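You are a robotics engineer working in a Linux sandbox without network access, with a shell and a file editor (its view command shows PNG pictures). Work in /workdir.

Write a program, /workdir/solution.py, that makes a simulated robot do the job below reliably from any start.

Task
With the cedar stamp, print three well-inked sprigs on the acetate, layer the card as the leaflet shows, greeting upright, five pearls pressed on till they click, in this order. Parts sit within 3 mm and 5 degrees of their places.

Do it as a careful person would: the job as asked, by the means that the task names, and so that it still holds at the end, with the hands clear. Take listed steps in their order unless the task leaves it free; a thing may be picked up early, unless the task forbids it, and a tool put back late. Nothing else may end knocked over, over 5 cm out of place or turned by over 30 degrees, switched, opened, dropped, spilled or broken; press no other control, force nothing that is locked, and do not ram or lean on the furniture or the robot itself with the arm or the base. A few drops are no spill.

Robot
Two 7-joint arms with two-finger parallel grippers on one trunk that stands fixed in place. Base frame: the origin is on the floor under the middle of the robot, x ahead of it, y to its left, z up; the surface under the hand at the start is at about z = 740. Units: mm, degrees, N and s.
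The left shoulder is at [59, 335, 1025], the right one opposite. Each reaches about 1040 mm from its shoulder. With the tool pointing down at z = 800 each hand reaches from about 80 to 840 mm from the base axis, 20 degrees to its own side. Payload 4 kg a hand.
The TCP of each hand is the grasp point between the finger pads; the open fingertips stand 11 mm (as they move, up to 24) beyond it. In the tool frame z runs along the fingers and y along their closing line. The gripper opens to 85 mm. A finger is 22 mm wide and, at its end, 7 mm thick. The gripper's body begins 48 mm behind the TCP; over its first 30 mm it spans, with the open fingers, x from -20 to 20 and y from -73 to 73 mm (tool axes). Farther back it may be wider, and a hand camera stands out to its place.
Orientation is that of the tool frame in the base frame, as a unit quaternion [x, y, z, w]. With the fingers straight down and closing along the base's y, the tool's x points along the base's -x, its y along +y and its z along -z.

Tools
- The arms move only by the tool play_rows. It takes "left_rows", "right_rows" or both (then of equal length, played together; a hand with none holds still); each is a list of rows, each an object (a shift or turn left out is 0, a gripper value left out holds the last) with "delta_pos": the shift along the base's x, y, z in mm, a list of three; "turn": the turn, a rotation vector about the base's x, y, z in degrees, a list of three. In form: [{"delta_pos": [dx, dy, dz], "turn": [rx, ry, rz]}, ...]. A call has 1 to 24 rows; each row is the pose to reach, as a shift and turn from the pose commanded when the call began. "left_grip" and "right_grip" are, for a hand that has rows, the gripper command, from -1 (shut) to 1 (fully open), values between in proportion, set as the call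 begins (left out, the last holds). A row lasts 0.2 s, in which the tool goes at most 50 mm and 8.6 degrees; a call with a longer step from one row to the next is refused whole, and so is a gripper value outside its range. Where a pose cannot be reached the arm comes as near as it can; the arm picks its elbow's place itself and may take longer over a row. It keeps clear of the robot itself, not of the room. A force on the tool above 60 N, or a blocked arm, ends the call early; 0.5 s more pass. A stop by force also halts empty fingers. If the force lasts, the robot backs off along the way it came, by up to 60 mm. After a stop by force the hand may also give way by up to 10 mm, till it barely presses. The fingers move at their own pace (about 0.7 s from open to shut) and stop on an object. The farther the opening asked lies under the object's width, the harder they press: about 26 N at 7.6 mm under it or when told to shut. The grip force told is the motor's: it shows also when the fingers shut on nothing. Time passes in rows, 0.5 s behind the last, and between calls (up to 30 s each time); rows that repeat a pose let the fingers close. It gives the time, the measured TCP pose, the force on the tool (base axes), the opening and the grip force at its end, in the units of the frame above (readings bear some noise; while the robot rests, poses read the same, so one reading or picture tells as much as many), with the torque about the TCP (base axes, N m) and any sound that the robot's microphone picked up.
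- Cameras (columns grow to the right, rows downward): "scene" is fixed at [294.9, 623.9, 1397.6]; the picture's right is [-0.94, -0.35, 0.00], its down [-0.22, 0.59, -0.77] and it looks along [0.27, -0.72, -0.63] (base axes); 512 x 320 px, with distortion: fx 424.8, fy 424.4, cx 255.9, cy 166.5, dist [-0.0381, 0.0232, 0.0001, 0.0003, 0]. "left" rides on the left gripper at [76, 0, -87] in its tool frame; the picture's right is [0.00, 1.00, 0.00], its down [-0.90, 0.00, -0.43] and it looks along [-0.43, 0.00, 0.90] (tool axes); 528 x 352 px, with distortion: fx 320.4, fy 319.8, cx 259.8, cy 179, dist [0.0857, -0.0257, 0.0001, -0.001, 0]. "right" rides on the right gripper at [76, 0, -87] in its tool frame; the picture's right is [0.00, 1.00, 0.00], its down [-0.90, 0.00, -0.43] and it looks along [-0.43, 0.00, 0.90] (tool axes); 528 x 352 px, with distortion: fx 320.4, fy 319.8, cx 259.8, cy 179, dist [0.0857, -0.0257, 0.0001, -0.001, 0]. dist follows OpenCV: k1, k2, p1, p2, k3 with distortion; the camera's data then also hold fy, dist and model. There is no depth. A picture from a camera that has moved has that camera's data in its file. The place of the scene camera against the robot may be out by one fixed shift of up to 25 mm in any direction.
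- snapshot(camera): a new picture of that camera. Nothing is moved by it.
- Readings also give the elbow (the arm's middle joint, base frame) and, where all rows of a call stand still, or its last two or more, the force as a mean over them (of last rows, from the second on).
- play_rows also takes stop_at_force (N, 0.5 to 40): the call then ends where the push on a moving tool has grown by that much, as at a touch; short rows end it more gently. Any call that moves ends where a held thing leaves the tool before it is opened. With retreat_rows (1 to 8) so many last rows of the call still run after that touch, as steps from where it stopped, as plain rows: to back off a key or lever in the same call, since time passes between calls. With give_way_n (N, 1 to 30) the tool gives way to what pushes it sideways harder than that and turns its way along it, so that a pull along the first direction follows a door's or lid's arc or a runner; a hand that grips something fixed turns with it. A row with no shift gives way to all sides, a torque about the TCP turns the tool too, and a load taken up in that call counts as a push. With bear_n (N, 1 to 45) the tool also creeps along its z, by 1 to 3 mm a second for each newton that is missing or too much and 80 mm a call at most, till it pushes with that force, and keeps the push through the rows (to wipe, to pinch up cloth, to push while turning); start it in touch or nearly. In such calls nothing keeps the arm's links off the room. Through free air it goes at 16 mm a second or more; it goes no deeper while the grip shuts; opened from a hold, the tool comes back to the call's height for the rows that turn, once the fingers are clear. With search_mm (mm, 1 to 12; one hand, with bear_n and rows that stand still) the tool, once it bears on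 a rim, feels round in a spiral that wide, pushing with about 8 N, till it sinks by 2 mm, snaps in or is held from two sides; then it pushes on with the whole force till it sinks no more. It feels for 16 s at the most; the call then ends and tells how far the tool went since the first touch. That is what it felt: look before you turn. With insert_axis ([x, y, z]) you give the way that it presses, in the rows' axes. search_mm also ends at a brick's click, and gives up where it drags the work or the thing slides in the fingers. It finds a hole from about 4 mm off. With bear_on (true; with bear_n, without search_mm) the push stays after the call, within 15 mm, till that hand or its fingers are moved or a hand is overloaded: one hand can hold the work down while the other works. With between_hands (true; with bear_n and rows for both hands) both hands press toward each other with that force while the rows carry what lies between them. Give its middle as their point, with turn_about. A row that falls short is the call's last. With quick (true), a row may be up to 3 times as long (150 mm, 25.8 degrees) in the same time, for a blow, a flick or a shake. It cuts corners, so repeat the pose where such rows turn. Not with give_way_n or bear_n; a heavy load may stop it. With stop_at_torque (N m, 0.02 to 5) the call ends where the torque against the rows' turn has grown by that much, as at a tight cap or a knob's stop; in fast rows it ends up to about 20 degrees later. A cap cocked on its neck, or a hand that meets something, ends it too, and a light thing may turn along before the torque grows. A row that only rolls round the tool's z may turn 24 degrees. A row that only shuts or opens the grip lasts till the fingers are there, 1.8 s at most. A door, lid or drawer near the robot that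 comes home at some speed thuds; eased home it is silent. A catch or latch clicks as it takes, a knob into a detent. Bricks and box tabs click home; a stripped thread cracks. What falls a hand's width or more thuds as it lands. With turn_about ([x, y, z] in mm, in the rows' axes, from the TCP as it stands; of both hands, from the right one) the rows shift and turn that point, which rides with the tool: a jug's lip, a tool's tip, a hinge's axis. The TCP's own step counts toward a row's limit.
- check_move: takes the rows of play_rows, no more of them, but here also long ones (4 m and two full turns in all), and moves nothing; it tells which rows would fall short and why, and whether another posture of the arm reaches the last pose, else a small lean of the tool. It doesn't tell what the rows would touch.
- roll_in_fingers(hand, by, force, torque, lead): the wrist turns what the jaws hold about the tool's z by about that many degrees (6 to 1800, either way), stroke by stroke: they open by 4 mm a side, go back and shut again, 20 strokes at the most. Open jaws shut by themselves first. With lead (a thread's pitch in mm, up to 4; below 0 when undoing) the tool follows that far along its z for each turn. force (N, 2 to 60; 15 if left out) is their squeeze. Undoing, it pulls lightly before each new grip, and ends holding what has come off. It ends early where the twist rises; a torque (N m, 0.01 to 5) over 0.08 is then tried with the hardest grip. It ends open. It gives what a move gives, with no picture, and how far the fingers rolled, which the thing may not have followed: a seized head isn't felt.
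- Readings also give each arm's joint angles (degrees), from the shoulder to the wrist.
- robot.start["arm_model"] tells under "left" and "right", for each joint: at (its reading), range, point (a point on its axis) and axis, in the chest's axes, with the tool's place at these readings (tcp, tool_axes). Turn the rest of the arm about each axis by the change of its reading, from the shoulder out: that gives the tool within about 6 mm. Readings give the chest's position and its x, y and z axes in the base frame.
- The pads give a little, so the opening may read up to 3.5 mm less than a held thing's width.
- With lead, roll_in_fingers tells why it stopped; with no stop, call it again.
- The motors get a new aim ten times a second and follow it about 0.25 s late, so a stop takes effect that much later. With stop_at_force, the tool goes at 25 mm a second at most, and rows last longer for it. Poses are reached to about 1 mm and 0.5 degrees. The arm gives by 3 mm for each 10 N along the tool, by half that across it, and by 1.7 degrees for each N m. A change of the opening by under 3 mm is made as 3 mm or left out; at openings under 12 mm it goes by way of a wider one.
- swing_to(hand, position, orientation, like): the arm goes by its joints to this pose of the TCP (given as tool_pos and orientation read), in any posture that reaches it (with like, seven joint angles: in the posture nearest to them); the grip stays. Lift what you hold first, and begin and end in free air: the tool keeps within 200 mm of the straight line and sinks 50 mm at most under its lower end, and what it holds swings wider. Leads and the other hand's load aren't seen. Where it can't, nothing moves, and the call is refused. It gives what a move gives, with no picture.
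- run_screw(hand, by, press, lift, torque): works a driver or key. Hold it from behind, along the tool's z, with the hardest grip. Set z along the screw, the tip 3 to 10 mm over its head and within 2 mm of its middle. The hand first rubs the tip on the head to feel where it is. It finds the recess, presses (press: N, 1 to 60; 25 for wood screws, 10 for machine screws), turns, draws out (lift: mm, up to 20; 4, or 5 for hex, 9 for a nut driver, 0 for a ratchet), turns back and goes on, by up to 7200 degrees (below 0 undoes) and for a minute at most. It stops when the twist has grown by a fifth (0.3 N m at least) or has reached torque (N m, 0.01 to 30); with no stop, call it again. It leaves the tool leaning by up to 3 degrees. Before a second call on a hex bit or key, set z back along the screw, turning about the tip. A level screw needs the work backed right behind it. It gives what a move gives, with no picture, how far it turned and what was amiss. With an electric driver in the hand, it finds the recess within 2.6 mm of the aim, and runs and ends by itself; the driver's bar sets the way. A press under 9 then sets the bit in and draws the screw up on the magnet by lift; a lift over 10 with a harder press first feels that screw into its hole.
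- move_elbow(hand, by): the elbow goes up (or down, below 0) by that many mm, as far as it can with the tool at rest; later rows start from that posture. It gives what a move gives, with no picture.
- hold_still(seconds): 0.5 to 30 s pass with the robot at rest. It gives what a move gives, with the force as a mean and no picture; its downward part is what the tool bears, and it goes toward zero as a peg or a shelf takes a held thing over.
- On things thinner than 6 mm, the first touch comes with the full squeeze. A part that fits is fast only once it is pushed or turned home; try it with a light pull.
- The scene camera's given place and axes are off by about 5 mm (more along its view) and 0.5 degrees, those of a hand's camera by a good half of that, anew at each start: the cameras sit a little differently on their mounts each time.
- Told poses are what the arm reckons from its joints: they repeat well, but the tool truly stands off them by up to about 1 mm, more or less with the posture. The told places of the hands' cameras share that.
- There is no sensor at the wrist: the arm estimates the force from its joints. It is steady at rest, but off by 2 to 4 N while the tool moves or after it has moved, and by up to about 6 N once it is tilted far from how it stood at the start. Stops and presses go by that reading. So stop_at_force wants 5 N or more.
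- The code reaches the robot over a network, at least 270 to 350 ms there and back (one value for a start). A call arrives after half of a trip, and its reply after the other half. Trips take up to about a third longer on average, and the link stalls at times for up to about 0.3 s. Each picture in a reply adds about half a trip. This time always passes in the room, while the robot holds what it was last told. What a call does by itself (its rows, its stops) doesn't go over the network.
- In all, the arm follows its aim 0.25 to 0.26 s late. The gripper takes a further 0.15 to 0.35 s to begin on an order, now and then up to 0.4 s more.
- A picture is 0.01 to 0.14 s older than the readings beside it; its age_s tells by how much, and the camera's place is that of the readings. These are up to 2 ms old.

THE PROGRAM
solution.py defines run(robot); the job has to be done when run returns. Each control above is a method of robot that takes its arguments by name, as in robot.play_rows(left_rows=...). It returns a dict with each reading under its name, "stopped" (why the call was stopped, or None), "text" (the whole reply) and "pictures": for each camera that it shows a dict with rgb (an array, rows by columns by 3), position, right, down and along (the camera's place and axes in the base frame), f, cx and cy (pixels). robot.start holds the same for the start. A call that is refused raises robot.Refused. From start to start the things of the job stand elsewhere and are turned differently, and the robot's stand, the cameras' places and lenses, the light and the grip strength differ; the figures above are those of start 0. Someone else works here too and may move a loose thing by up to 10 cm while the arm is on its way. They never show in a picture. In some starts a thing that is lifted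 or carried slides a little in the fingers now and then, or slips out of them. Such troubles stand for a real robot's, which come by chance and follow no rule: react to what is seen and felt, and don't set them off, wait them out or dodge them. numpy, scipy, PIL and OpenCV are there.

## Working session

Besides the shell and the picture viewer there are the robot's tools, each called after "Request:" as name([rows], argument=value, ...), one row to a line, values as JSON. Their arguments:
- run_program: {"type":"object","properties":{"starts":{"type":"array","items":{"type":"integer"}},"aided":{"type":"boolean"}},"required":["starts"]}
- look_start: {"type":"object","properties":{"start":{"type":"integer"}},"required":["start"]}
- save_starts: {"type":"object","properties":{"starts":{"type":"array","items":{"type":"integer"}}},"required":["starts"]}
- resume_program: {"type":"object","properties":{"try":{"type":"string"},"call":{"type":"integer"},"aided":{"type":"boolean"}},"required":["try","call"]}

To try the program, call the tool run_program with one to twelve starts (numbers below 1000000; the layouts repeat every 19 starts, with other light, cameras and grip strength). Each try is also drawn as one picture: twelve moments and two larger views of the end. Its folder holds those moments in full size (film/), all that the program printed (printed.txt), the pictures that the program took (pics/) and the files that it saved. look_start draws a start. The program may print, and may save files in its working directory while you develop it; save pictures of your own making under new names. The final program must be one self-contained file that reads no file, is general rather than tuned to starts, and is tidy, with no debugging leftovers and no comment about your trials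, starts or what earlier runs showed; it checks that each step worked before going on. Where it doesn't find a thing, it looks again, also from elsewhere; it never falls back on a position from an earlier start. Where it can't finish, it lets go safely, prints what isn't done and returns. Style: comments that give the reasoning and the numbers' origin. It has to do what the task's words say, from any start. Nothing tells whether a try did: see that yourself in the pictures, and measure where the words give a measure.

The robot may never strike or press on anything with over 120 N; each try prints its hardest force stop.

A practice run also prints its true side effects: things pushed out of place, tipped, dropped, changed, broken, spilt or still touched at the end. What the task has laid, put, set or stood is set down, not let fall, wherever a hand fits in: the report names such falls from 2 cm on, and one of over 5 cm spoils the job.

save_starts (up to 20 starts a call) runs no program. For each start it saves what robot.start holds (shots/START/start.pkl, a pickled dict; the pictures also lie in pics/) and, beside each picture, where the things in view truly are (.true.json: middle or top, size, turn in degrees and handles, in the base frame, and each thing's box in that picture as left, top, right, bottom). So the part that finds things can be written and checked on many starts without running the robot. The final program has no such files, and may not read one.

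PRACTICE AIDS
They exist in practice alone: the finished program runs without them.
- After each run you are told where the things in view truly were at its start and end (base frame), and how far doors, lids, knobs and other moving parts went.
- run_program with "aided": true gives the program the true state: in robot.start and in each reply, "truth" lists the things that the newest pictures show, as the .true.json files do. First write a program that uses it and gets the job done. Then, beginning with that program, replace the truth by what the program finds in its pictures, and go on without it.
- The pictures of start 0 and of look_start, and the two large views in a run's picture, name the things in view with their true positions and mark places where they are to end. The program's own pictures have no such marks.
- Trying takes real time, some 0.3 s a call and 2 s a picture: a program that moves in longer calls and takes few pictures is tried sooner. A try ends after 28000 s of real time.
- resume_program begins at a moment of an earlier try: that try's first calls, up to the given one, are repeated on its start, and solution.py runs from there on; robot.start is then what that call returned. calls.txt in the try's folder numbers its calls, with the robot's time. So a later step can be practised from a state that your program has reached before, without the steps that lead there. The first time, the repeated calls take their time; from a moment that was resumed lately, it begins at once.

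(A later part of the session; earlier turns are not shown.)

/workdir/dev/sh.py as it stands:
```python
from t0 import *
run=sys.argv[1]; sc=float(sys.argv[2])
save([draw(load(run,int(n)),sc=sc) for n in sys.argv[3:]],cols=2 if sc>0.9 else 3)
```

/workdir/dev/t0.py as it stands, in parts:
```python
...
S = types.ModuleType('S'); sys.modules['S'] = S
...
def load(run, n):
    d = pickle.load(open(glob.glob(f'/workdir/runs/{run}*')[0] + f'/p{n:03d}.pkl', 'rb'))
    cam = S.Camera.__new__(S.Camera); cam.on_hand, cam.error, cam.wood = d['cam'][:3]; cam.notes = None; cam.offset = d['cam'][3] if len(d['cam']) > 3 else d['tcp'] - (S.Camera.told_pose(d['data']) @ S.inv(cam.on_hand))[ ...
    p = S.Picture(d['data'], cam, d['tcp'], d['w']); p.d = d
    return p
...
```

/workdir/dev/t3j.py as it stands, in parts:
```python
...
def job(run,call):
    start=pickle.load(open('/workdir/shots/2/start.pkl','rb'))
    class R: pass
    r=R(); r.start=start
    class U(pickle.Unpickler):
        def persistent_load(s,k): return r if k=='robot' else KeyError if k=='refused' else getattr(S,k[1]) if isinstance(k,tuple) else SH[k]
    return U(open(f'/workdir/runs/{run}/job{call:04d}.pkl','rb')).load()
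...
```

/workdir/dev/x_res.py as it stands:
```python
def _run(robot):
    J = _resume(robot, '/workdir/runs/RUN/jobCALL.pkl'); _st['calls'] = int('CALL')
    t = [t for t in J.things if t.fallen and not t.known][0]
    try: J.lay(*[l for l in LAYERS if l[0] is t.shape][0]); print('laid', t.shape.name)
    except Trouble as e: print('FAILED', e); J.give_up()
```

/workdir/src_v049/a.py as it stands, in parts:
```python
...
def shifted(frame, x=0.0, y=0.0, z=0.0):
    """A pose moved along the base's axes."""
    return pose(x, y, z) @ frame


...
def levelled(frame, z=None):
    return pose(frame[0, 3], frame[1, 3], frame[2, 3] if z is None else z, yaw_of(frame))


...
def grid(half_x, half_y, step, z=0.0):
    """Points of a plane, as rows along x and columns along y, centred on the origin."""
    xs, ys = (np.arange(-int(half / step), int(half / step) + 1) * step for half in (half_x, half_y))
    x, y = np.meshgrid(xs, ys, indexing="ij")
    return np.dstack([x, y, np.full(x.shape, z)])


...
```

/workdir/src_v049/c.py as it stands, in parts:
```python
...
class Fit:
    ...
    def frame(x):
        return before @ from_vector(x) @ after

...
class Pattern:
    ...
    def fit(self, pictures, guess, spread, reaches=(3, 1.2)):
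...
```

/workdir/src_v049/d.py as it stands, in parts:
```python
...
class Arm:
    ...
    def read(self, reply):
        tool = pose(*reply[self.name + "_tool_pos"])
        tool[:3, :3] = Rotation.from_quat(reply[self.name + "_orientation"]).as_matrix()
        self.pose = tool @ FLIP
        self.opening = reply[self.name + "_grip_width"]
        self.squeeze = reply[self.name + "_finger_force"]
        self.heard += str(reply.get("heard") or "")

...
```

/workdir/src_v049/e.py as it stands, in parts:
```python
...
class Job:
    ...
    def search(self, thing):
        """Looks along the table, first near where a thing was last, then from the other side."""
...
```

```bash
cd /workdir; grep -n "^\[2[2-6][0-9] " runs/049_start58/dev.log | cut -c1-260 | head -120
```

```text
313:[220 t418]   . r 1 {'right_grip': -0.152076124567474} [659.8, -290.6, 776.2] F [-1.7, 1.6, 1.4] w 42.1 20.8 J7 81.0 
314:[220 t418] close_on => True
315:[221 t419]   . r 3  [659.6, -290.7, 788.4] F [-1.2, 2.2, 0.3] w 42.1 20.7 J7 81.0 
316:[221 t419] pick red band right cost 0.0 open 54.0 hold [ -0.26  -0.25 -17.19  90.27   0.41  -0.08] sq 20.7 goal [573.16 -89.53 755.25  -0.41  -0.01  -0.03]
317:[222 t420]   . r 1  [659.4, -291.0, 811.5] F [-0.6, 2.5, 0.4] w 42.1 20.5 J7 81.2 
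318:[223 t422]   . r 7  [573.5, -89.5, 812.9] F [0.2, 0.1, 0.8] w 42.1 21.0 J7 60.1 
319:[224 t423]   . r 1  [573.6, -89.5, 808.9] F [-0.1, -0.2, 0.9] w 42.1 20.7 J7 60.2 
320:[225 t423] look 42 right
321:[225 t423] measure_hold red band True [ -0.65   0.02 -17.02  90.14   2.36  -0.25] m0.92 s0.74 n135 at [573.47 -88.69 791.83  -0.59] TRUE [574.0, -89.0, 790.0] y0.0 t0 z[787.0, 793.0]
322:[225 t423] track_card True [619.89 -90.56 750.78  -0.37  -0.    -0.02] m0.48 s0.38 TRUE [620.0, -90.0, 764.0] y0.0 t0 z[746.0, 782.0]
323:[226 t426]   . r 1 {'stop_at_force': 6} [572.8, -90.8, 806.7] F [-0.2, 1.6, 0.8] w 42.1 20.2 J7 59.3 
324:[227 t429]   . r 9 {'stop_at_force': 6} [572.5, -91.2, 799.0] F [0.3, 1.9, 1.5] w 42.1 20.8 J7 59.2 
325:[228 t432]   . r 10 {'stop_at_force': 6} [572.2, -91.4, 791.9] F [0.0, 1.7, 1.6] w 42.1 21.0 J7 59.5 
326:[229 t432] look 43 right
327:[229 t432] measure_hold red band True [ -0.18  -0.08 -16.98  90.13   1.38  -0.17] m0.91 s0.74 n136 at [572.76 -91.01 774.47  -0.09] TRUE [573.0, -91.0, 773.0] y0.0 t2 z[770.0, 776.0]
328:[229 t432] hangs_level => True
329:[230 t438]   . r 22 {'stop_at_force': 6} [572.7, -91.1, 773.2] F [-0.1, 1.1, 4.2] w 42.1 21.3 J7 59.3 
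330:[230 t438] thread => True
331:[231 t439]   . r 1 {'right_grip': 0.20235294117647062} [572.6, -91.0, 770.9] F [0.2, 1.9, 0.7] w 51.1 0.3 J7 59.3 
332:[232 t441]   . r 2  [573.1, -90.8, 798.5] F [-0.6, 1.4, -0.8] w 51.1 0.1 J7 59.4 
333:[233 t441] look 44 right
334:[234 t442]   . r 2  [572.5, -91.0, 825.9] F [-0.3, 1.7, -0.5] w 51.1 0.0 J7 59.6 
335:[235 t442] look 45 right
336:[235 t442] track_card True [619.8  -90.49 750.67  -0.28  -0.    -0.01] m0.56 s0.48 TRUE [620.0, -90.0, 764.0] y0.0 t0 z[746.0, 782.0]
337:[235 t442] look_closer red band True [573.36 -90.24 755.51  -0.25   0.     0.  ] m0.93 s1.00 TRUE [574.0, -91.0, 753.0] y0.0 t0 z[751.0, 756.0]
338:[235 t442] is_seated red band True [ 0.06  0.02 -0.17  0.03  0.    0.01] m0.93 s1.00 TRUE [574.0, -91.0, 753.0] y0.0 t0 z[751.0, 756.0]
339:[236 t444]   . r 1  [572.3, -91.6, 845.2] F [-0.2, 0.5, 0.2] w 51.1 0.0 J7 59.8 
340:[237 t448]   . r 9  [451.0, -408.6, 998.9] F [-0.5, 0.6, 0.4] w 51.1 0.1 J7 99.9 
341:[238 t451]   . l 10 {'left_grip': -0.24117647058823533} [482.8, 111.7, 828.3] F [0.9, -2.2, 1.1] w 32.0 0.0 J7 63.9 
342:[239 t451] look 46 left
343:[239 t451] spot acetate window True [540.82 109.71 754.39   0.     0.16  -0.06] m1.00 s0.82 TRUE [540.0, 110.0, 750.0] y0.0 t0 z[746.0, 755.0]
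344:[240 t456]   . l 13 {'stop_at_force': 6} [483.6, 108.7, 791.6] F [1.5, -1.0, 0.7] w 32.0 0.1 J7 63.5 
345:[241 t456] look 47 left
346:[241 t456] look_closer acetate window True [540.92 109.66 754.33   0.01   0.     0.  ] m1.00 s0.71 TRUE [540.0, 110.0, 750.0] y0.0 t0 z[746.0, 755.0]
347:[242 t458]   . l 2 {'stop_at_force': 6} [483.7, 109.9, 786.8] F [0.8, -1.1, 1.4] w 32.0 0.1 J7 63.0 
348:[243 t461]   . l 11 {'stop_at_force': 6} [483.5, 109.4, 770.9] F [1.7, -1.1, -0.1] w 32.0 0.0 J7 63.5 
349:[244 t462]   . l 1 {'left_grip': -0.663840830449827} [483.6, 109.3, 771.2] F [1.9, -1.2, -0.2] w 20.3 20.9 J7 63.5 
350:[244 t462] close_on => True
351:[245 t464]   . l 3  [483.2, 109.4, 783.2] F [1.2, -1.4, -2.9] w 20.3 20.8 J7 63.4 
352:[245 t464] pick acetate window left cost 0.0 open 32.25 hold [  0.5  -57.39 -16.63 -89.83  -0.24  -0.08] sq 20.8 goal [619.8  -90.49 764.67  -0.28  -0.    -0.01]
353:[246 t465]   . l 1  [483.7, 109.4, 816.6] F [0.0, -1.4, 0.2] w 20.3 20.4 J7 63.2 
354:[247 t467]   . l 7  [558.3, -87.4, 813.4] F [-4.3, 4.8, -2.6] w 21.8 24.0 J7 50.6 
355:[248 t468]   . l 1  [563.6, -91.6, 813.7] F [-2.5, 3.0, -0.5] w 22.2 25.2 J7 51.3 
356:[249 t468] look 48 left
357:[249 t468] measure_hold acetate window False [  0.5  -57.39 -16.63 -89.83  -0.24  -0.08] m0.20 s0.47 n169 at [621.3  -91.29 796.29  -0.09] TRUE [619.0, -87.0, 777.0] y3.0 t14 z[756.0, 797.0]
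358:[249 t468] thread => False
359:[250 t472]   . l 1  [564.4, -91.0, 818.0] F [-1.1, 2.7, -3.5] w 22.2 25.0 J7 51.5 
360:[251 t474]   . l 7  [485.5, 106.3, 824.1] F [1.0, -2.1, -0.1] w 21.4 22.8 J7 65.2 
361:[252 t476]   . l 2  [483.7, 109.1, 785.3] F [1.4, -1.7, 2.7] w 20.7 21.6 J7 63.3 
362:[253 t480]   . l 22 {'stop_at_force': 6} [483.7, 109.2, 773.5] F [1.0, -0.2, 1.5] w 20.3 20.9 J7 63.2 ["stopped in row 17 (left hand): the force on the tool changed by as much as was asked; the commanded pose now lies on the row's line, as far along as t"]
363:[254 t482]   . l 1 {'left_grip': -0.2400000000000001} [483.7, 109.2, 773.3] F [1.1, -1.2, 0.3] w 32.8 0.1 J7 63.2 
364:[255 t483]   . l 4  [483.7, 109.1, 828.3] F [2.2, -1.1, 0.1] w 32.8 0.0 J7 62.8 
365:[255 t483] put_down PUT DOWN [540.92 109.66 754.33   0.01   0.     0.  ]
366:[256 t485]   . l 1 {'left_grip': -0.24117647058823533} [483.5, 110.4, 826.8] F [2.2, -0.9, 0.1] w 32.4 0.0 J7 62.9 
367:[257 t485] look 49 left
368:[257 t485] spot acetate window True [541.43 110.84 754.55  -0.09   0.15  -0.05] m1.00 s0.82 TRUE [541.0, 111.0, 750.0] y0.0 t0 z[746.0, 755.0]
369:[258 t488]   . l 12 {'stop_at_force': 6} [483.8, 110.6, 791.5] F [0.7, -0.2, 0.5] w 32.4 0.1 J7 62.9 
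370:[259 t488] look 50 left
371:[259 t488] look_closer acetate window True [541.32 110.77 754.65  -0.07   0.     0.  ] m1.00 s0.71 TRUE [541.0, 111.0, 750.0] y0.0 t0 z[746.0, 755.0]
372:[260 t490]   . l 2 {'stop_at_force': 6} [484.4, 111.1, 786.7] F [0.3, -0.7, 0.2] w 32.4 0.0 J7 62.8 
373:[261 t493]   . l 10 {'stop_at_force': 6} [484.0, 110.8, 772.2] F [-0.3, -0.7, -1.4] w 32.4 0.1 J7 62.7 
374:[262 t495]   . l 1 {'left_grip': -0.663840830449827} [484.0, 110.8, 772.3] F [-0.4, -0.7, -1.7] w 20.3 21.0 J7 62.7 
375:[262 t495] close_on => True
376:[263 t497]   . l 3  [484.0, 110.6, 784.6] F [-0.3, -0.9, -2.3] w 20.3 20.9 J7 62.6 
377:[263 t497] pick acetate window left cost 0.0 open 32.25 hold [  0.05 -57.32 -17.65 -89.99   0.     0.  ] sq 20.9 goal [619.8  -90.49 764.67  -0.28  -0.    -0.01]
378:[264 t498]   . l 1  [483.1, 110.7, 815.8] F [0.4, -2.8, -1.6] w 20.3 20.8 J7 62.4 
379:[265 t500]   . l 7  [562.8, -90.2, 816.1] F [2.0, -1.6, -2.0] w 20.3 21.1 J7 50.8 
380:[266 t501]   . l 1  [563.0, -90.6, 814.8] F [2.9, -2.0, -1.3] w 20.3 20.7 J7 50.8 
381:[267 t501] look 51 left
382:[267 t501] measure_hold acetate window True [ -0.11 -57.56 -17.59 -90.03  -0.    -0.12] m0.99 s0.34 n172 at [620.8  -90.54 797.63  -0.21] TRUE [620.0, -91.0, 793.0] y0.0 t0 z[788.0, 798.0]
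383:[267 t501] track_card False [619.8  -90.49 750.67  -0.28  -0.    -0.01] m0.00 s0.00 TRUE [629.0, -97.0, 764.0] y-1.0 t0 z[746.0, 782.0]
384:[267 t501] thread => False
385:[268 t503]   . l 1  [562.5, -90.1, 821.3] F [2.2, -0.8, -1.9] w 20.3 21.2 J7 50.8 
386:[269 t505]   . l 7  [483.3, 110.6, 820.6] F [1.2, -3.1, -0.9] w 20.3 20.9 J7 62.3 
```

```bash
cd /workdir; python dev/sh.py 049_start58 1.5 47 48 51; cat dev/hook.py | head -120
```

```text
# ======================= development wrapper
import pickle as _pk, time as _time, traceback as _tb
import warnings; warnings.simplefilter('ignore', UserWarning)
np.set_printoptions(suppress=True, precision=2, linewidth=200)
_log = open('dev.log', 'w'); _st = {'n': 0, 'truth': None, 'calls': 0, 'clock': 0}
def _L(*a): print(f"[{_st['calls']} t{_st['clock']:.0f}]", *a, file=_log, flush=True)
_KEY = {'blank band':' band','card back':'card back','green band':'green spacer','red band':'red ribbon','acetate window':'acetate','gold frame':'gold','holly band':'holly','greeting band':'greeting','stamp':'stamp','ink pad':'ink pad','pearl':'pearl'}
def _tr(shape, T):
    c = [t for t in _st['truth'] or [] if _KEY[shape.name] in t['name']]
    if not c: return ''
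    t = min(c, key=lambda t: norm(np.array(t['centre'][:2]) - T[:2, 3]))
    return f"TRUE {t['centre']} y{t['yaw']+90} t{t['tilt']} z{t['foot_top_z']}"
class _R:
    def __init__(s, r): s.r = r; s.start = r.start; s.Refused = r.Refused
    def __getattr__(s, k):
        def f(**kw):
            o = getattr(s.r, k)(**kw); _st['calls'] += 1
            if o.get('truth'): _st['truth'] = o['truth']
            _st['clock'] = o.get('clock', _st['clock']); _st['o'] = o
            if k == 'play_rows':
                h = 'left' if 'left_rows' in kw else 'right'
                ex = [l[:150] for l in o['text'].split('\n') if not l.startswith(('left_', 'right_', 'chest', 'clock')) and 'joints allow' not in l]
                _L('  .', h[0], len(kw[h + '_rows']), {a: b for a, b in kw.items() if 'rows' not in a} or '', o[h + '_tool_pos'], 'F', o[h + '_contact_force'], 'w', o[h + '_grip_width'], o[h + '_finger_force'], 'J7', o[h + '_joint angles'][6], ex or '')
            return o
        return f
_look = Arm.look
def _look2(s):
    p = _look(s); _st['n'] += 1
    _pk.dump({'data': _st['o']['pictures'][s.name], 'arm': s.name, 'tcp': s.pose[:3, 3], 'w': s.opening, 'cam': (s.camera.on_hand, s.camera.error, s.camera.wood, s.camera.offset), 'held': s.held and s.held.shape.name, 'hold': s.hold, 'truth': _st['o'].get('truth'), 'card': _st['job'].card.frame, 'things': [(t.shape.name, t.frame, t.known, t.fallen) for t in _st['job'].things]}, open(f"p{_st['n']:03d}.pkl", 'wb'))
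    _L('look', _st['n'], s.name); return p
Arm.look = _look2
def _wrap(cls, name, after):
    g = getattr(cls, name)
    def f(s, *a, **k):
        r = g(s, *a, **k); m = after(s, r, *a, **k)
        if m: _L(name, m)
        return r
    setattr(cls, name, f)
_last = {}
def _keep(name, owner=None):
    g = getattr(owner, name) if owner else globals()[name]
    def f(*a, **k):
        r = g(*a, **k); _last[name] = r; _last['n' + name] = _last.get('n' + name, 0) + 1; return r
    setattr(owner, name, f) if owner else globals().__setitem__(name, f)
_keep('fit_outline'); _keep('fit', Pattern)
def _q(n): f = _last.get(n); return f'm{f.match:.2f} s{f.seen:.2f}' if f else ''
def _v(T): return np.r_[T[:3, 3], Rotation.from_matrix(T[:3, :3]).as_euler('ZYX', degrees=True)]
_wrap(Job, 'get_bearings', lambda s, r: str([(t.shape.name) for t in s.things if not t.known]) + ' unknown')
_wrap(Job, 'view_from', lambda s, r, *a: None)
_wrap(Job, 'spot', lambda s, r, th, p, *a: (r or a) and f"{th.shape.name} {r} {_v(th.frame)} {_q('fit' if th.shape is STAMP else 'fit_outline')} {_tr(th.shape, th.frame)}")
_wrap(Job, 'calibrate_on_card', lambda s, r, arm: f"{arm.name} err {arm.camera.error} card {_v(s.card.frame)} wood {np.exp(arm.camera.wood)} spots {len(arm.camera.notes.spots)}")
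_wrap(Job, 'track_card', lambda s, r, p: f"{r} {_v(s.card.frame)} {_q('fit')} {_tr(CARD, s.card.frame)}")
_wrap(Job, 'measure_hold', lambda s, r, arm, p: f"{arm.held.shape.name} {r} {_v(arm.hold)} {_q('fit' if arm.held.shape is STAMP else 'fit_outline')} n{_last.get('nfit_outline')} at {_v(p.hand @ arm.hold)[:4]} {_tr(arm.held.shape, p.hand @ arm.hold)}")
_wrap(Job, 'plan', lambda s, r, th, c, m=False: None)
_wrap(Job, 'pick', lambda s, r, th, c: f"{th.shape.name} {r.arm.name} cost {r.cost:.1f} open {r.opening} hold {_v(r.arm.hold)} sq {r.arm.squeeze} goal {_v(r.goals[0]) if r.goals else ''}")
_wrap(Job, 'look_closer', lambda s, r, th, ps: f"{th.shape.name} {r} {_v(th.frame)} {_q('fit' if th.shape is STAMP else 'fit_outline')} {_tr(th.shape, th.frame)}")
_wrap(Job, 'is_seated', lambda s, r, p, th, pl: f"{th.shape.name} {r} {_v(inv(s.card.frame @ pl) @ th.frame)} {_q('fit_outline')} {_tr(th.shape, th.frame)}")
for _n in ('hangs_level', 'thread', 'press_pearl', 'ink', 'press_sprig', 'learn_label', 'close_on'): _wrap(Job, _n, lambda s, r, *a: f"=> {r}")
_wrap(Job, 'push_clear', lambda s, r, th, lim: f'PUSH {r} {lim:.1f} {_v(th.frame)}')
_wrap(Job, 'turn_over', lambda s, r, th: f'TURNED {_v(th.frame)} {_tr(th.shape, th.frame)}')
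_SH = {s.name: s for s in list(globals().values()) if isinstance(s, Slab)}
class _P(_pk.Pickler):
    def persistent_id(s, o): return o.name if isinstance(o, Slab) and _SH.get(o.name) is o else 'robot' if isinstance(o, _R) else 'refused' if isinstance(o, type) and issubclass(o, Exception) else ('class', o.__name__) if isinstance(o, type) and globals().get(o.__name__) is o and o.__module__ == Job.__module__ else None
_srch = Job.search
def _search2(s, th):
    if th.fallen: _P(open(f"job{_st['calls']:04d}.pkl", 'wb')).dump(s)
    return _srch(s, th)
Job.search = _search2
def _resume(robot, path):
    class U(_pk.Unpickler):
        def persistent_load(s, k): return robot if k == 'robot' else robot.Refused if k == 'refused' else globals()[k[1]] if isinstance(k, tuple) else _SH[k]
    J = _st['job'] = U(open(path, 'rb')).load(); [a.read(robot.start) for a in J.arms]
    return J
_wrap(Job, 'search', lambda s, r, th: 'SEARCHED ' + th.shape.name)
_sp = shows_print
def shows_print(picture, frame):
    points = grid(19, 16, 0.5); colours, seen = picture.colours(carry(frame, points)); w = colours[..., 1] + colours[..., 2]
    r = _sp(picture, frame); _L('print', r, seen.mean(), w[seen & (sprig(points, 1) > 0.5)].mean() - np.median(w[seen & (sprig(points, 2) < 0.3)])); return r
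_wrap(Arm, 'settle', lambda s, r, *a, **k: not r and '=> False')
_wrap(Job, 'put_down', lambda s, r, arm, T: f'PUT DOWN {_v(T)}')
_init = Job.__init__
def _init2(s, r): _st['job'] = s; _init(s, r)
Job.__init__ = _init2
_DROP = {}; _dropped = {}; _rng = np.random.default_rng()
_play = Arm.play
def _play2(s, frames, opening=None, guard=None):
    if s.held and not guard and opening is None and s.held.shape.name in _DROP and gap(s.pose, frames[-1])[0] > 8:
        p, most = _DROP[s.held.shape.name]
        hit = np.nonzero(_rng.random(len(frames)) < p)[0]
        if len(hit) and _dropped.get(id(s.held), 0) < most:
            _dropped[id(s.held)] = _dropped.get(id(s.held), 0) + 1; k = int(hit[0]); t = s.held
            if k > 1: _play(s, frames[:k - 1])
            try: _play(s, frames[max(k - 1, 0):k + 2], s.opening + 5); _play(s, [s.pose])
            finally: _L('FORCED DROP', t.shape.name, _v(s.pose @ s.hold))
    return _play(s, frames, opening, guard)
Arm.play = _play2
_run = run
def run(robot):
    try: _run(_R(robot))
    except Exception: _L(_tb.format_exc()); raise
    _L('END cpu', _time.process_time())
_wrap(Job, 'look_past_stamp', lambda s, r, arm, th: f'{th.shape.name} moved {r:.2f}')
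```

View /workdir/pics/o.png

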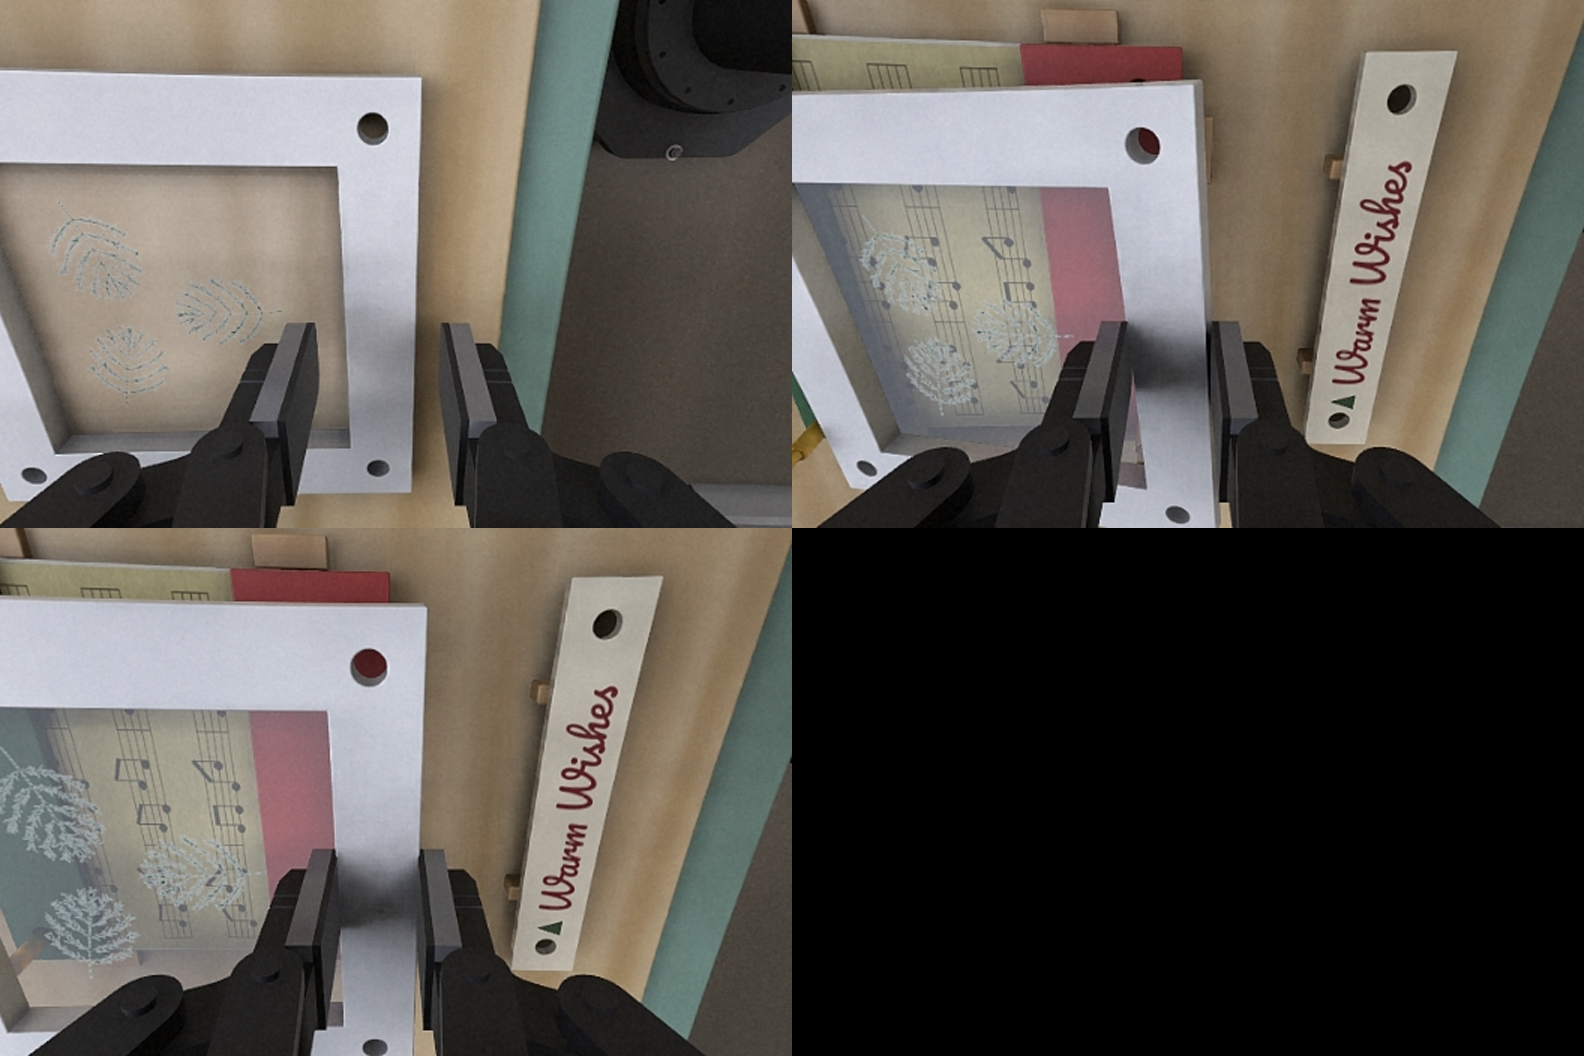

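```bash
cd /workdir; sed -n 240,252p runs/049_start58/calls.txt | cut -c1-250; cat dev/res.sh; cat dev/x_carry.py; cat build.sh
cp solution.py /tmp/sol_dev.py
cat > solution.py <<'E'
import numpy as np
def tr(o):
    for t in o.get('truth') or []:
        if 'acetate' in t['name'] or 'card back' in t['name']:
            print('   ', t['name'][:20], t['centre'], t['yaw'], t['tilt'], t['foot_top_z'])
def run(robot):
    o = robot.snapshot(camera='left'); print(o['left_tool_pos'] if 'left_tool_pos' in o else ''); tr(o)
    d = np.array([563.0-483.7, -90.5-109.4, 0])/7
    for k in range(4):
        n = 2 if k < 3 else 1
        o = robot.play_rows(left_rows=[{'delta_pos': (d*(i+1)).tolist()} for i in range(n)])
        print(o['left_tool_pos'], o['left_contact_force'], o['left_grip_width'])
        o = robot.snapshot(camera='left'); tr(o)
E
```

```text
240 456.2 s play_rows
241 456.6 s snapshot
242 458.1 s play_rows
243 461.1 s play_rows
244 462.5 s play_rows
245 464.0 s play_rows
246 465.2 s play_rows
247 467.4 s play_rows
248 468.5 s play_rows
249 468.8 s snapshot
250 472.0 s play_rows
251 474.2 s play_rows
252 475.5 s play_rows
#!/bin/sh
cd /workdir; ./build.sh dev; sed "s/RUN/$1/g; s/CALL/$2/g" dev/x_res.py >> solution.py
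_ONCE = {}; _WHAT = {'green band': 1, 'red band': 1, 'acetate window': 1, 'gold frame': 1, 'holly band': 1, 'greeting band': 1}
_move = Arm.move
def _move2(s, target, pace=35, opening=None, guard=None):
    t = s.held
    if t and not guard and norm((target - s.pose)[:2, 3]) > 30 and _ONCE.get(id(t), 0) < _WHAT.get(t.shape.name, 0):
        _ONCE[id(t)] = _ONCE.get(id(t), 0) + 1; f = _rng.uniform(0.15, 0.95)
        a = s.coordinates(s.pose); st = a + f * (s.coordinates(target) - a)
        _move(s, from_vector([*st[:5], 0]) @ pose(yaw=st[5]), pace)
        _L('FORCED DROP', t.shape.name, f'{f:.2f}', _v(s.pose @ s.hold))
        try: _play(s, [s.pose], s.opening + 8); _play(s, [s.pose])
        except Dropped: _move(s, shifted(target, z=3)); raise
    return _move(s, target, pace, opening, guard)
Arm.move = _move2
def _nostamp(s):
    st = s.thing(STAMP); s.put_down(s.pick(st, lambda: [[[st.frame]]]).arm, st.home)
Job.print_sprigs = _nostamp
_set_pearls = Job.set_pearls
Job.set_pearls = lambda s, h: s.view_from(s.arms[1], s.board @ pose(z=170, yaw=-90))
#!/bin/sh
cd /workdir; cat src/[a-g].py > solution.py
[ "$1" = dev ] && cat dev/hook.py >> solution.py
python -c "import ast;ast.parse(open('solution.py').read())" && wc -l solution.py
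```

Request:
resume_program(try="049_start58", call=246, aided=true)

```text
start 58: the program ran to its end; ended at 473 s after 9 calls; force stops 0; side effects: kc window is still touched; picture: runs/050_start58/film.png
truly, at the start (base frame, mm): cedar stamp middle [670.0, 165.0, 758.0], turned -90.0 degrees; framed acetate window middle [540.0, 110.0, 750.0], turned -90.0 degrees; red ribbon band middle [660.0, -290.0, 757.0], turned -90.0 degrees; green spacer band middle [738.0, -290.0, 757.0], turned -90.0 degrees; gold card frame middle [540.0, -290.0, 757.0], turned -90.0 degrees; cream greeting band middle [495.0, -90.0, 757.0], turned -90.0 degrees; white holly band middle [742.0, -90.0, 761.0], turned -90.0 degrees; large red pearl middle [740.0, 40.0, 754.0], turned -90.0 degrees; large red pearl middle [675.0, 40.0, 754.0], turned -90.0 degrees; large red pearl middle [740.0, 98.0, 754.0], turned -90.0 degrees; large red pearl middle [675.0, 98.0, 754.0], turned -90.0 degrees; large red pearl middle [699.0, 294.0, 748.0], turned -145.0 degrees; green ink pad middle [565.0, 290.0, 748.0], turned -90.0 degrees; music paper card back middle [620.0, -90.0, 764.0], turned -90.0 degrees; card project board middle [620.0, -90.0, 755.0], turned -90.0 degrees; red napkin middle [564.0, -545.0, 757.0], its own corners [[629.0, -448.0, 745.0], [587.0, -514.0, 740.0], [487.0, -640.0, 741.0], [609.0, -533.0, 778.0]], 28% lying open
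truly, at the end (base frame, mm): cedar stamp middle [671.0, 164.0, 758.0], turned -90.0 degrees; framed acetate window middle [614.0, -85.0, 777.0], turned -82.0 degrees; red ribbon band middle [575.0, -90.0, 753.0], turned -91.0 degrees; green spacer band middle [674.0, -92.0, 753.0], turned -90.0 degrees; gold card frame middle [540.0, -290.0, 757.0], turned -90.0 degrees; cream greeting band middle [496.0, -90.0, 757.0], turned -90.0 degrees; white holly band middle [743.0, -90.0, 761.0], turned -90.0 degrees; large red pearl middle [741.0, 40.0, 754.0], turned -90.0 degrees; large red pearl middle [676.0, 40.0, 754.0], turned -90.0 degrees; large red pearl middle [741.0, 98.0, 754.0], turned -90.0 degrees; large red pearl middle [676.0, 98.0, 754.0], turned -90.0 degrees; large red pearl middle [699.0, 294.0, 748.0], turned -145.0 degrees; music paper card back middle [622.0, -91.0, 764.0], turned -90.0 degrees; card project board middle [621.0, -90.0, 755.0], turned -90.0 degrees; red napkin middle [564.0, -545.0, 757.0], its own corners [[629.0, -448.0, 745.0], [587.0, -514.0, 740.0], [487.0, -640.0, 741.0], [609.0, -533.0, 778.0]], 28% lying open; card leaflet middle [914.0, -98.0, 873.0], turned -92.0 degrees

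    framed acetate windo [541.0, 110.0, 796.0] -90.0 0 [791.0, 800.0]
    music paper card bac [620.0, -90.0, 764.0] -90.0 0 [746.0, 782.0]
[505.7, 51.6, 815.9] [1.3, -0.1, -1.6] 20.3
    framed acetate windo [563.0, 52.0, 796.0] -90.0 0 [791.0, 800.0]
    music paper card bac [620.0, -90.0, 764.0] -90.0 0 [746.0, 782.0]
[528.8, -5.2, 815.7] [0.5, -1.2, 0.4] 21.1
    framed acetate windo [584.0, -6.0, 778.0] -89.0 17 [746.0, 809.0]
    music paper card bac [620.0, -90.0, 764.0] -90.0 0 [746.0, 782.0]
[552.2, -60.7, 818.8] [-0.6, 2.4, 2.9] 21.1
    framed acetate windo [607.0, -61.0, 781.0] -89.0 15 [752.0, 810.0]
    music paper card bac [620.0, -91.0, 764.0] -90.0 0 [746.0, 782.0]
[555.6, -95.8, 816.9] [-2.0, -1.0, -0.6] 12.9
    framed acetate windo [614.0, -85.0, 777.0] -82.0 13 [756.0, 798.0]
    music paper card bac [622.0, -91.0, 764.0] -90.0 0 [746.0, 782.0]
```

```bash
cd /workdir; ./build.sh dev; cat dev/t0.py dev/t3j.py; ls runs/049_*/job*.pkl; grep -h track_card runs/049_*/dev.log | grep -o " m[01]\.[0-9]* s[01]\.[0-9]*" | sort -t s -k2 | awk '{print $2,$1}' | sort | awk 'NR%12==1'
```

```text
1838 solution.py
import sys, pickle, types, glob, numpy as np, cv2
np.set_printoptions(suppress=True, precision=2, linewidth=200)
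S = types.ModuleType('S'); sys.modules['S'] = S
exec(compile(''.join(open(f).read() for f in sorted(glob.glob('/workdir/src/[a-g].py'))), 'S', 'exec'), S.__dict__)
SH = {s.name: s for s in vars(S).values() if isinstance(s, S.Slab)}
def load(run, n):
    d = pickle.load(open(glob.glob(f'/workdir/runs/{run}*')[0] + f'/p{n:03d}.pkl', 'rb'))
    cam = S.Camera.__new__(S.Camera); cam.on_hand, cam.error, cam.wood = d['cam'][:3]; cam.notes = None; cam.offset = d['cam'][3] if len(d['cam']) > 3 else d['tcp'] - (S.Camera.told_pose(d['data']) @ S.inv(cam.on_hand))[:3, 3]
    p = S.Picture(d['data'], cam, d['tcp'], d['w']); p.d = d
    return p
def v(T): return np.r_[T[:3, 3], S.Rotation.from_matrix(T[:3, :3]).as_euler('ZYX', degrees=True)]
def draw(p, items=(), sc=2, clear=False):
    im = cv2.resize(p.d['data']['rgb'], None, fx=sc, fy=sc, interpolation=cv2.INTER_CUBIC).copy()
    if clear:
        m = cv2.resize(p.clear, None, fx=sc, fy=sc, interpolation=cv2.INTER_NEAREST) == 0
        im[m] = im[m] * 0.6 + np.array([0, 0, 90])
    for shape, T, col in items:
        o = shape.outline(S.carry(S.inv(T), p.eye[:3, 3]))
        for q in p.project(S.carry(T, o[:, 0])): cv2.circle(im, tuple(np.round((q + .5) * sc - .5).astype(int).tolist()), 1, col, -1)
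    return im
def save(ims, name='/workdir/pics/o.png', cols=2):
    ims = list(ims)
    while len(ims) % cols: ims.append(np.zeros_like(ims[0]))
    cv2.imwrite(name, np.vstack([np.hstack(ims[i:i + cols]) for i in range(0, len(ims), cols)])[..., ::-1])
from t0 import *
import time,re,pickle
def job(run,call):
    start=pickle.load(open('/workdir/shots/2/start.pkl','rb'))
    class R: pass
    r=R(); r.start=start
    class U(pickle.Unpickler):
        def persistent_load(s,k): return r if k=='robot' else KeyError if k=='refused' else getattr(S,k[1]) if isinstance(k,tuple) else SH[k]
    return U(open(f'/workdir/runs/{run}/job{call:04d}.pkl','rb')).load()
def looks_after(run,call):
    L=open(f'/workdir/runs/{run}/dev.log').read().split('\n')
    looks=[(int(re.match(r'\[(\d+)',l)[1]),int(re.search(r'look (\d+)',l)[1])) for l in L if '] look ' in l]
    return [n for c,n in looks if c>call]
if __name__=='__main__':
  for run,call in (('036_start3',72),('036_start6',71)):
    J=job(run,call); th=J.thing(S.GREEN_BAND); f0=th.frame
    ims=[]
    for n in looks_after(run,call)[:4]:
        p=load(run,n); th.frame=f0; th.known=False; t0=time.time()
        ok=J.spot(th,p); print(run,n,ok,v(th.frame),f'{time.time()-t0:.1f}s',[(t['centre'],t['yaw'],t['tilt']) for t in p.d['truth'] if 'green sp' in t['name']])
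        if ok:
            t0=time.time(); pl=J.plan(th,[[th.home@S.pose(yaw=y,pitch=q)] for y in (0,180) for q in (0,-45,45)],True)
            print('   plan',f'{pl.cost:.1f}',pl.arm and (pl.arm.name,v(pl.grip),v(th.frame@pl.grip),pl.span,pl.opening,v(pl.goals[0])),f'{time.time()-t0:.1f}s')
runs/049_start53/job0364.pkl
runs/049_start53/job0384.pkl
runs/049_start58/job0337.pkl
runs/049_start59/job0386.pkl
s0.00 m0.00
s0.20 m0.31
s0.23 m0.40
s0.25 m0.46
s0.27 m0.50
s0.32 m0.39
s0.34 m0.40
s0.36 m0.43
s0.37 m0.45
s0.38 m0.48
s0.39 m0.48
s0.40 m0.47
s0.41 m0.48
s0.43 m0.43
s0.44 m0.52
s0.60 m0.85
s0.71 m0.83
s0.80 m0.93
```

```bash
cd /workdir/dev; cat > t60.py <<'E'
from t3j import *
import re
for run,call in (('049_start58',337),('049_start53',364),('049_start59',386)):
    J=job(run,call)
    L=open(f'/workdir/runs/{run}/dev.log').read().split('\n')
    n=None; ns=[]
    for l in L:
        m=re.search(r'\] look (\d+)',l)
        if m: n=int(m[1])
        if 'track_card' in l: ns.append(n)
    for n in ns:
        p=load(run,n); notes=J.arms[p.d['arm']=='right'].camera.notes
        t0=time.time(); res=[]
        exp=S.levelled(p.d['card'])
        for x,y,_ in S.grid(20,20,5).reshape(-1,3):
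            f=notes.fit([p],S.shifted(exp,x,y),[2,2,1,.1,.1,1])
            res.append((f.seen,f.match,*(f.frame[:2,3]-exp[:2,3]),x,y))
        res=np.array(res); b=res[res[:,0].argmax()]
        wrong=res[np.hypot(*(res[:,2:4]-b[2:4]).T)>2]; w=wrong[wrong[:,0].argmax()]
        print(run,n,p.d['held'],'best',b[:4],'wrong',w[:4],'good n',len(res)-len(wrong),f'{time.time()-t0:.1f}s')
E
python t60.py
```

```text
049_start58 36 green band best [ 0.68  0.81 -0.18  0.62] wrong [  0.18   0.21 -21.84   0.68] good n 1 13.5s
049_start58 39 None best [ 0.8   0.92 -0.18 -0.02] wrong [  0.18   0.21 -21.82   0.04] good n 1 12.2s
049_start58 42 red band best [ 0.38  0.48  0.23 -0.7 ] wrong [  0.09   0.11 -21.21  -0.74] good n 1 8.6s
049_start58 45 None best [ 0.48  0.56 -0.09  0.07] wrong [ 0.12  0.14 21.36  0.04] good n 1 10.3s
049_start58 51 acetate window best [ 0.29  0.34  9.35 -6.32] wrong [  0.08   0.09 -14.56  -5.87] good n 1 8.5s
049_start58 54 acetate window best [ 0.31  0.37  9.4  -6.38] wrong [  0.06   0.08 -11.88  -5.76] good n 1 5.4s
049_start58 57 acetate window best [ 0.31  0.37  9.55 -6.51] wrong [  0.07   0.09 -11.93  -5.87] good n 1 5.1s
049_start58 60 acetate window best [ 0.31  0.36  9.61 -6.65] wrong [  0.07   0.09 -14.34  -6.29] good n 2 5.2s
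049_start58 66 acetate window best [ 0.3   0.36  9.68 -6.49] wrong [  0.05   0.06 -12.07  -6.53] good n 1 5.3s
049_start58 69 acetate window best [ 0.32  0.38  9.56 -6.45] wrong [  0.08   0.1  -14.44  -6.12] good n 1 5.0s
049_start53 32 green band best [ 0.71  0.83  0.08 -0.8 ] wrong [  0.16   0.18 -21.55  -0.88] good n 1 5.9s
049_start53 33 green band best [ 0.71  0.83 -0.28 -0.3 ] wrong [  0.17   0.2  -21.92  -0.35] good n 1 6.4s
049_start53 34 green band best [0.71 0.83 0.23 0.24] wrong [  0.17   0.2  -21.44   0.18] good n 1 6.4s
049_start53 35 green band best [ 0.72  0.85 -0.2  -0.27] wrong [  0.16   0.18 -21.82  -0.33] good n 1 10.4s
049_start53 38 None best [ 0.81  0.92 -0.41 -0.4 ] wrong [  0.17   0.2  -22.06  -0.48] good n 1 14.2s
049_start53 41 red band best [0.39 0.48 0.2  0.36] wrong [ 0.1   0.13 20.04 -0.99] good n 1 9.0s
049_start53 44 None best [0.43 0.53 0.07 0.12] wrong [ 0.1   0.12 21.66  0.3 ] good n 1 11.2s
049_start53 47 acetate window best [0.34 0.42 0.69 0.88] wrong [ 0.07  0.08 22.18  0.83] good n 1 12.2s
049_start53 50 None best [ 0.41  0.49 -0.27  0.27] wrong [ 0.07  0.1  -4.08 16.02] good n 1 12.2s
049_start53 53 gold frame best [ 0.32  0.39 -0.25 -0.93] wrong [  0.06   0.08 -21.85  -0.99] good n 1 10.5s
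049_start53 56 None best [ 0.38  0.44 -0.24 -0.15] wrong [  0.08   0.09 -21.98  -0.12] good n 1 9.1s
049_start53 59 holly band best [0.31 0.39 0.15 0.25] wrong [ 0.08  0.1  19.23  0.24] good n 1 9.6s
049_start53 62 None best [ 0.35  0.4  -0.51  0.04] wrong [  0.08   0.09 -22.17  -0.12] good n 1 13.9s
049_start53 65 greeting band best [0.36 0.46 0.78 0.69] wrong [ 0.07  0.1  -3.11 16.33] good n 1 13.1s
049_start53 68 None best [ 0.4   0.45 -0.08  0.15] wrong [ 0.07  0.09 -3.9  15.86] good n 1 13.3s
049_start53 77 pearl best [ 0.24  0.45 -0.46 -0.76] wrong [ 0.06  0.15 -4.23 15.16] good n 1 5.8s
049_start53 80 pearl best [0.39 0.54 0.99 1.19] wrong [  0.1    0.2  -22.93   1.09] good n 1 9.2s
049_start53 83 pearl best [ 0.22  0.49  0.3  -0.45] wrong [  0.06   0.21 -21.08  -0.83] good n 1 7.3s
049_start53 86 pearl best [ 0.2   0.38  0.49 -0.63] wrong [ 0.04  0.1  -2.2  15.44] good n 1 6.6s
049_start53 89 pearl best [ 0.25  0.41 -0.26 -0.2 ] wrong [  0.07   0.08 -21.82  -0.3 ] good n 1 8.7s
049_start59 31 green band best [ 0.72  0.84 -0.41  0.4 ] wrong [  0.13   0.16 -22.06   0.58] good n 1 11.0s
049_start59 34 None best [ 0.86  0.93  0.16 -0.27] wrong [  0.16   0.18 -21.46  -0.1 ] good n 1 12.4s
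049_start59 37 red band best [0.4  0.49 0.24 0.04] wrong [  0.08   0.1  -21.29  -0.02] good n 1 8.9s
049_start59 40 None best [ 0.51  0.58  0.41 -0.14] wrong [ 0.11  0.13 21.86  0.05] good n 1 9.4s
049_start59 43 acetate window best [ 0.33  0.4   0.14 -1.04] wrong [  0.06   0.07 -21.45  -1.26] good n 1 9.0s
049_start59 46 None best [0.4  0.47 0.16 0.08] wrong [ 0.09  0.1  19.57  0.33] good n 1 10.8s
049_start59 49 gold frame best [ 0.33  0.4  -0.41  1.01] wrong [  0.08   0.09 -21.7    1.42] good n 1 9.4s
049_start59 52 None best [ 0.39  0.46  0.36 -0.  ] wrong [  0.09   0.1  -21.24  -0.24] good n 1 11.8s
049_start59 55 holly band best [ 0.38  0.44 -0.28 -0.65] wrong [ 0.08  0.09 18.99 -0.39] good n 1 9.3s
049_start59 58 None best [ 0.43  0.45  0.41 -0.56] wrong [ 0.1   0.11 19.59 -0.42] good n 1 10.5s
049_start59 61 greeting band best [ 0.37  0.46 -0.23  0.86] wrong [  0.08   0.09 -21.7    0.63] good n 1 7.8s
049_start59 64 None best [0.39 0.44 0.01 0.23] wrong [  0.08   0.09 -21.51  -0.01] good n 1 9.4s
049_start59 67 pearl best [ 0.3   0.51 -0.11 -0.96] wrong [ 0.05  0.12 -3.96 14.98] good n 1 7.1s
049_start59 70 pearl best [0.43 0.53 0.41 0.32] wrong [  0.09   0.15 -21.2    0.17] good n 1 7.9s
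049_start59 74 pearl best [ 0.43  0.52  0.33 -0.36] wrong [ 0.1   0.1  19.52 -0.16] good n 1 8.0s
049_start59 77 pearl best [0.26 0.47 0.25 0.04] wrong [  0.08   0.22 -21.27  -0.21] good n 1 6.9s
049_start59 80 pearl best [ 0.2   0.39 -0.4   0.28] wrong [ 0.06  0.18 18.76  0.28] good n 1 6.7s
049_start59 83 pearl best [0.21 0.42 0.18 0.13] wrong [  0.07   0.1  -21.32  -0.11] good n 1 6.8s
```

```bash
cd /workdir; grep -H "track_card" runs/0[2-4]*/dev.log | sed -E 's/^runs\/([^/]*)\/dev.log:\[([0-9]+) .*track_card (\w+) .* m([0-9.]+) s([0-9.]+).*/\4 \5 \3 \1 \2/' | sort | awk '{n++; if (n<=45) print} END {print n}'
```

```text
0.00 0.00 False 028_start4 221
0.00 0.00 False 028_start8 249
0.00 0.00 False 028_start8 266
0.00 0.00 False 028_start8 283
0.00 0.00 False 028_start8 301
0.00 0.00 False 028_start8 318
0.00 0.00 False 028_start8 335
0.00 0.00 False 028_start8 352
0.00 0.00 False 049_start58 267
0.00 0.00 False 049_start58 285
0.00 0.00 False 049_start58 303
0.00 0.00 False 049_start58 321
0.00 0.00 False 049_start58 353
0.00 0.00 False 049_start58 372
0.29 0.15 True 032_start25 441
0.31 0.13 True 049_start56 414
0.31 0.14 True 049_start49 411
0.31 0.15 True 030_start10 455
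0.31 0.20 True 049_start54 322
0.33 0.14 True 020_start6 482
0.33 0.27 True 049_start54 332
0.34 0.17 True 049_start50 409
0.34 0.24 True 027_start10 376
0.35 0.15 True 029_start21 397
0.35 0.24 True 026_start16 272
0.35 0.28 True 027_start10 389
0.35 0.29 True 030_start8 290
0.36 0.17 True 032_start24 405
0.36 0.17 True 032_start24 423
0.36 0.17 True 037_start41 419
0.36 0.18 True 026_start13 382
0.36 0.18 True 026_start14 390
0.36 0.19 True 020_start6 463
0.36 0.25 True 030_start4 322
0.36 0.29 True 020_start6 249
0.36 0.29 True 032_start27 307
0.36 0.30 True 029_start4 283
0.36 0.31 True 032_start23 247
0.37 0.16 True 027_start10 718
0.37 0.16 True 029_start2 429
0.37 0.17 True 020_start2 399
0.37 0.17 True 029_start15 406
0.37 0.17 True 030_start8 548
0.37 0.17 True 037_start31 396
0.37 0.19 True 049_start54 434
1205
```

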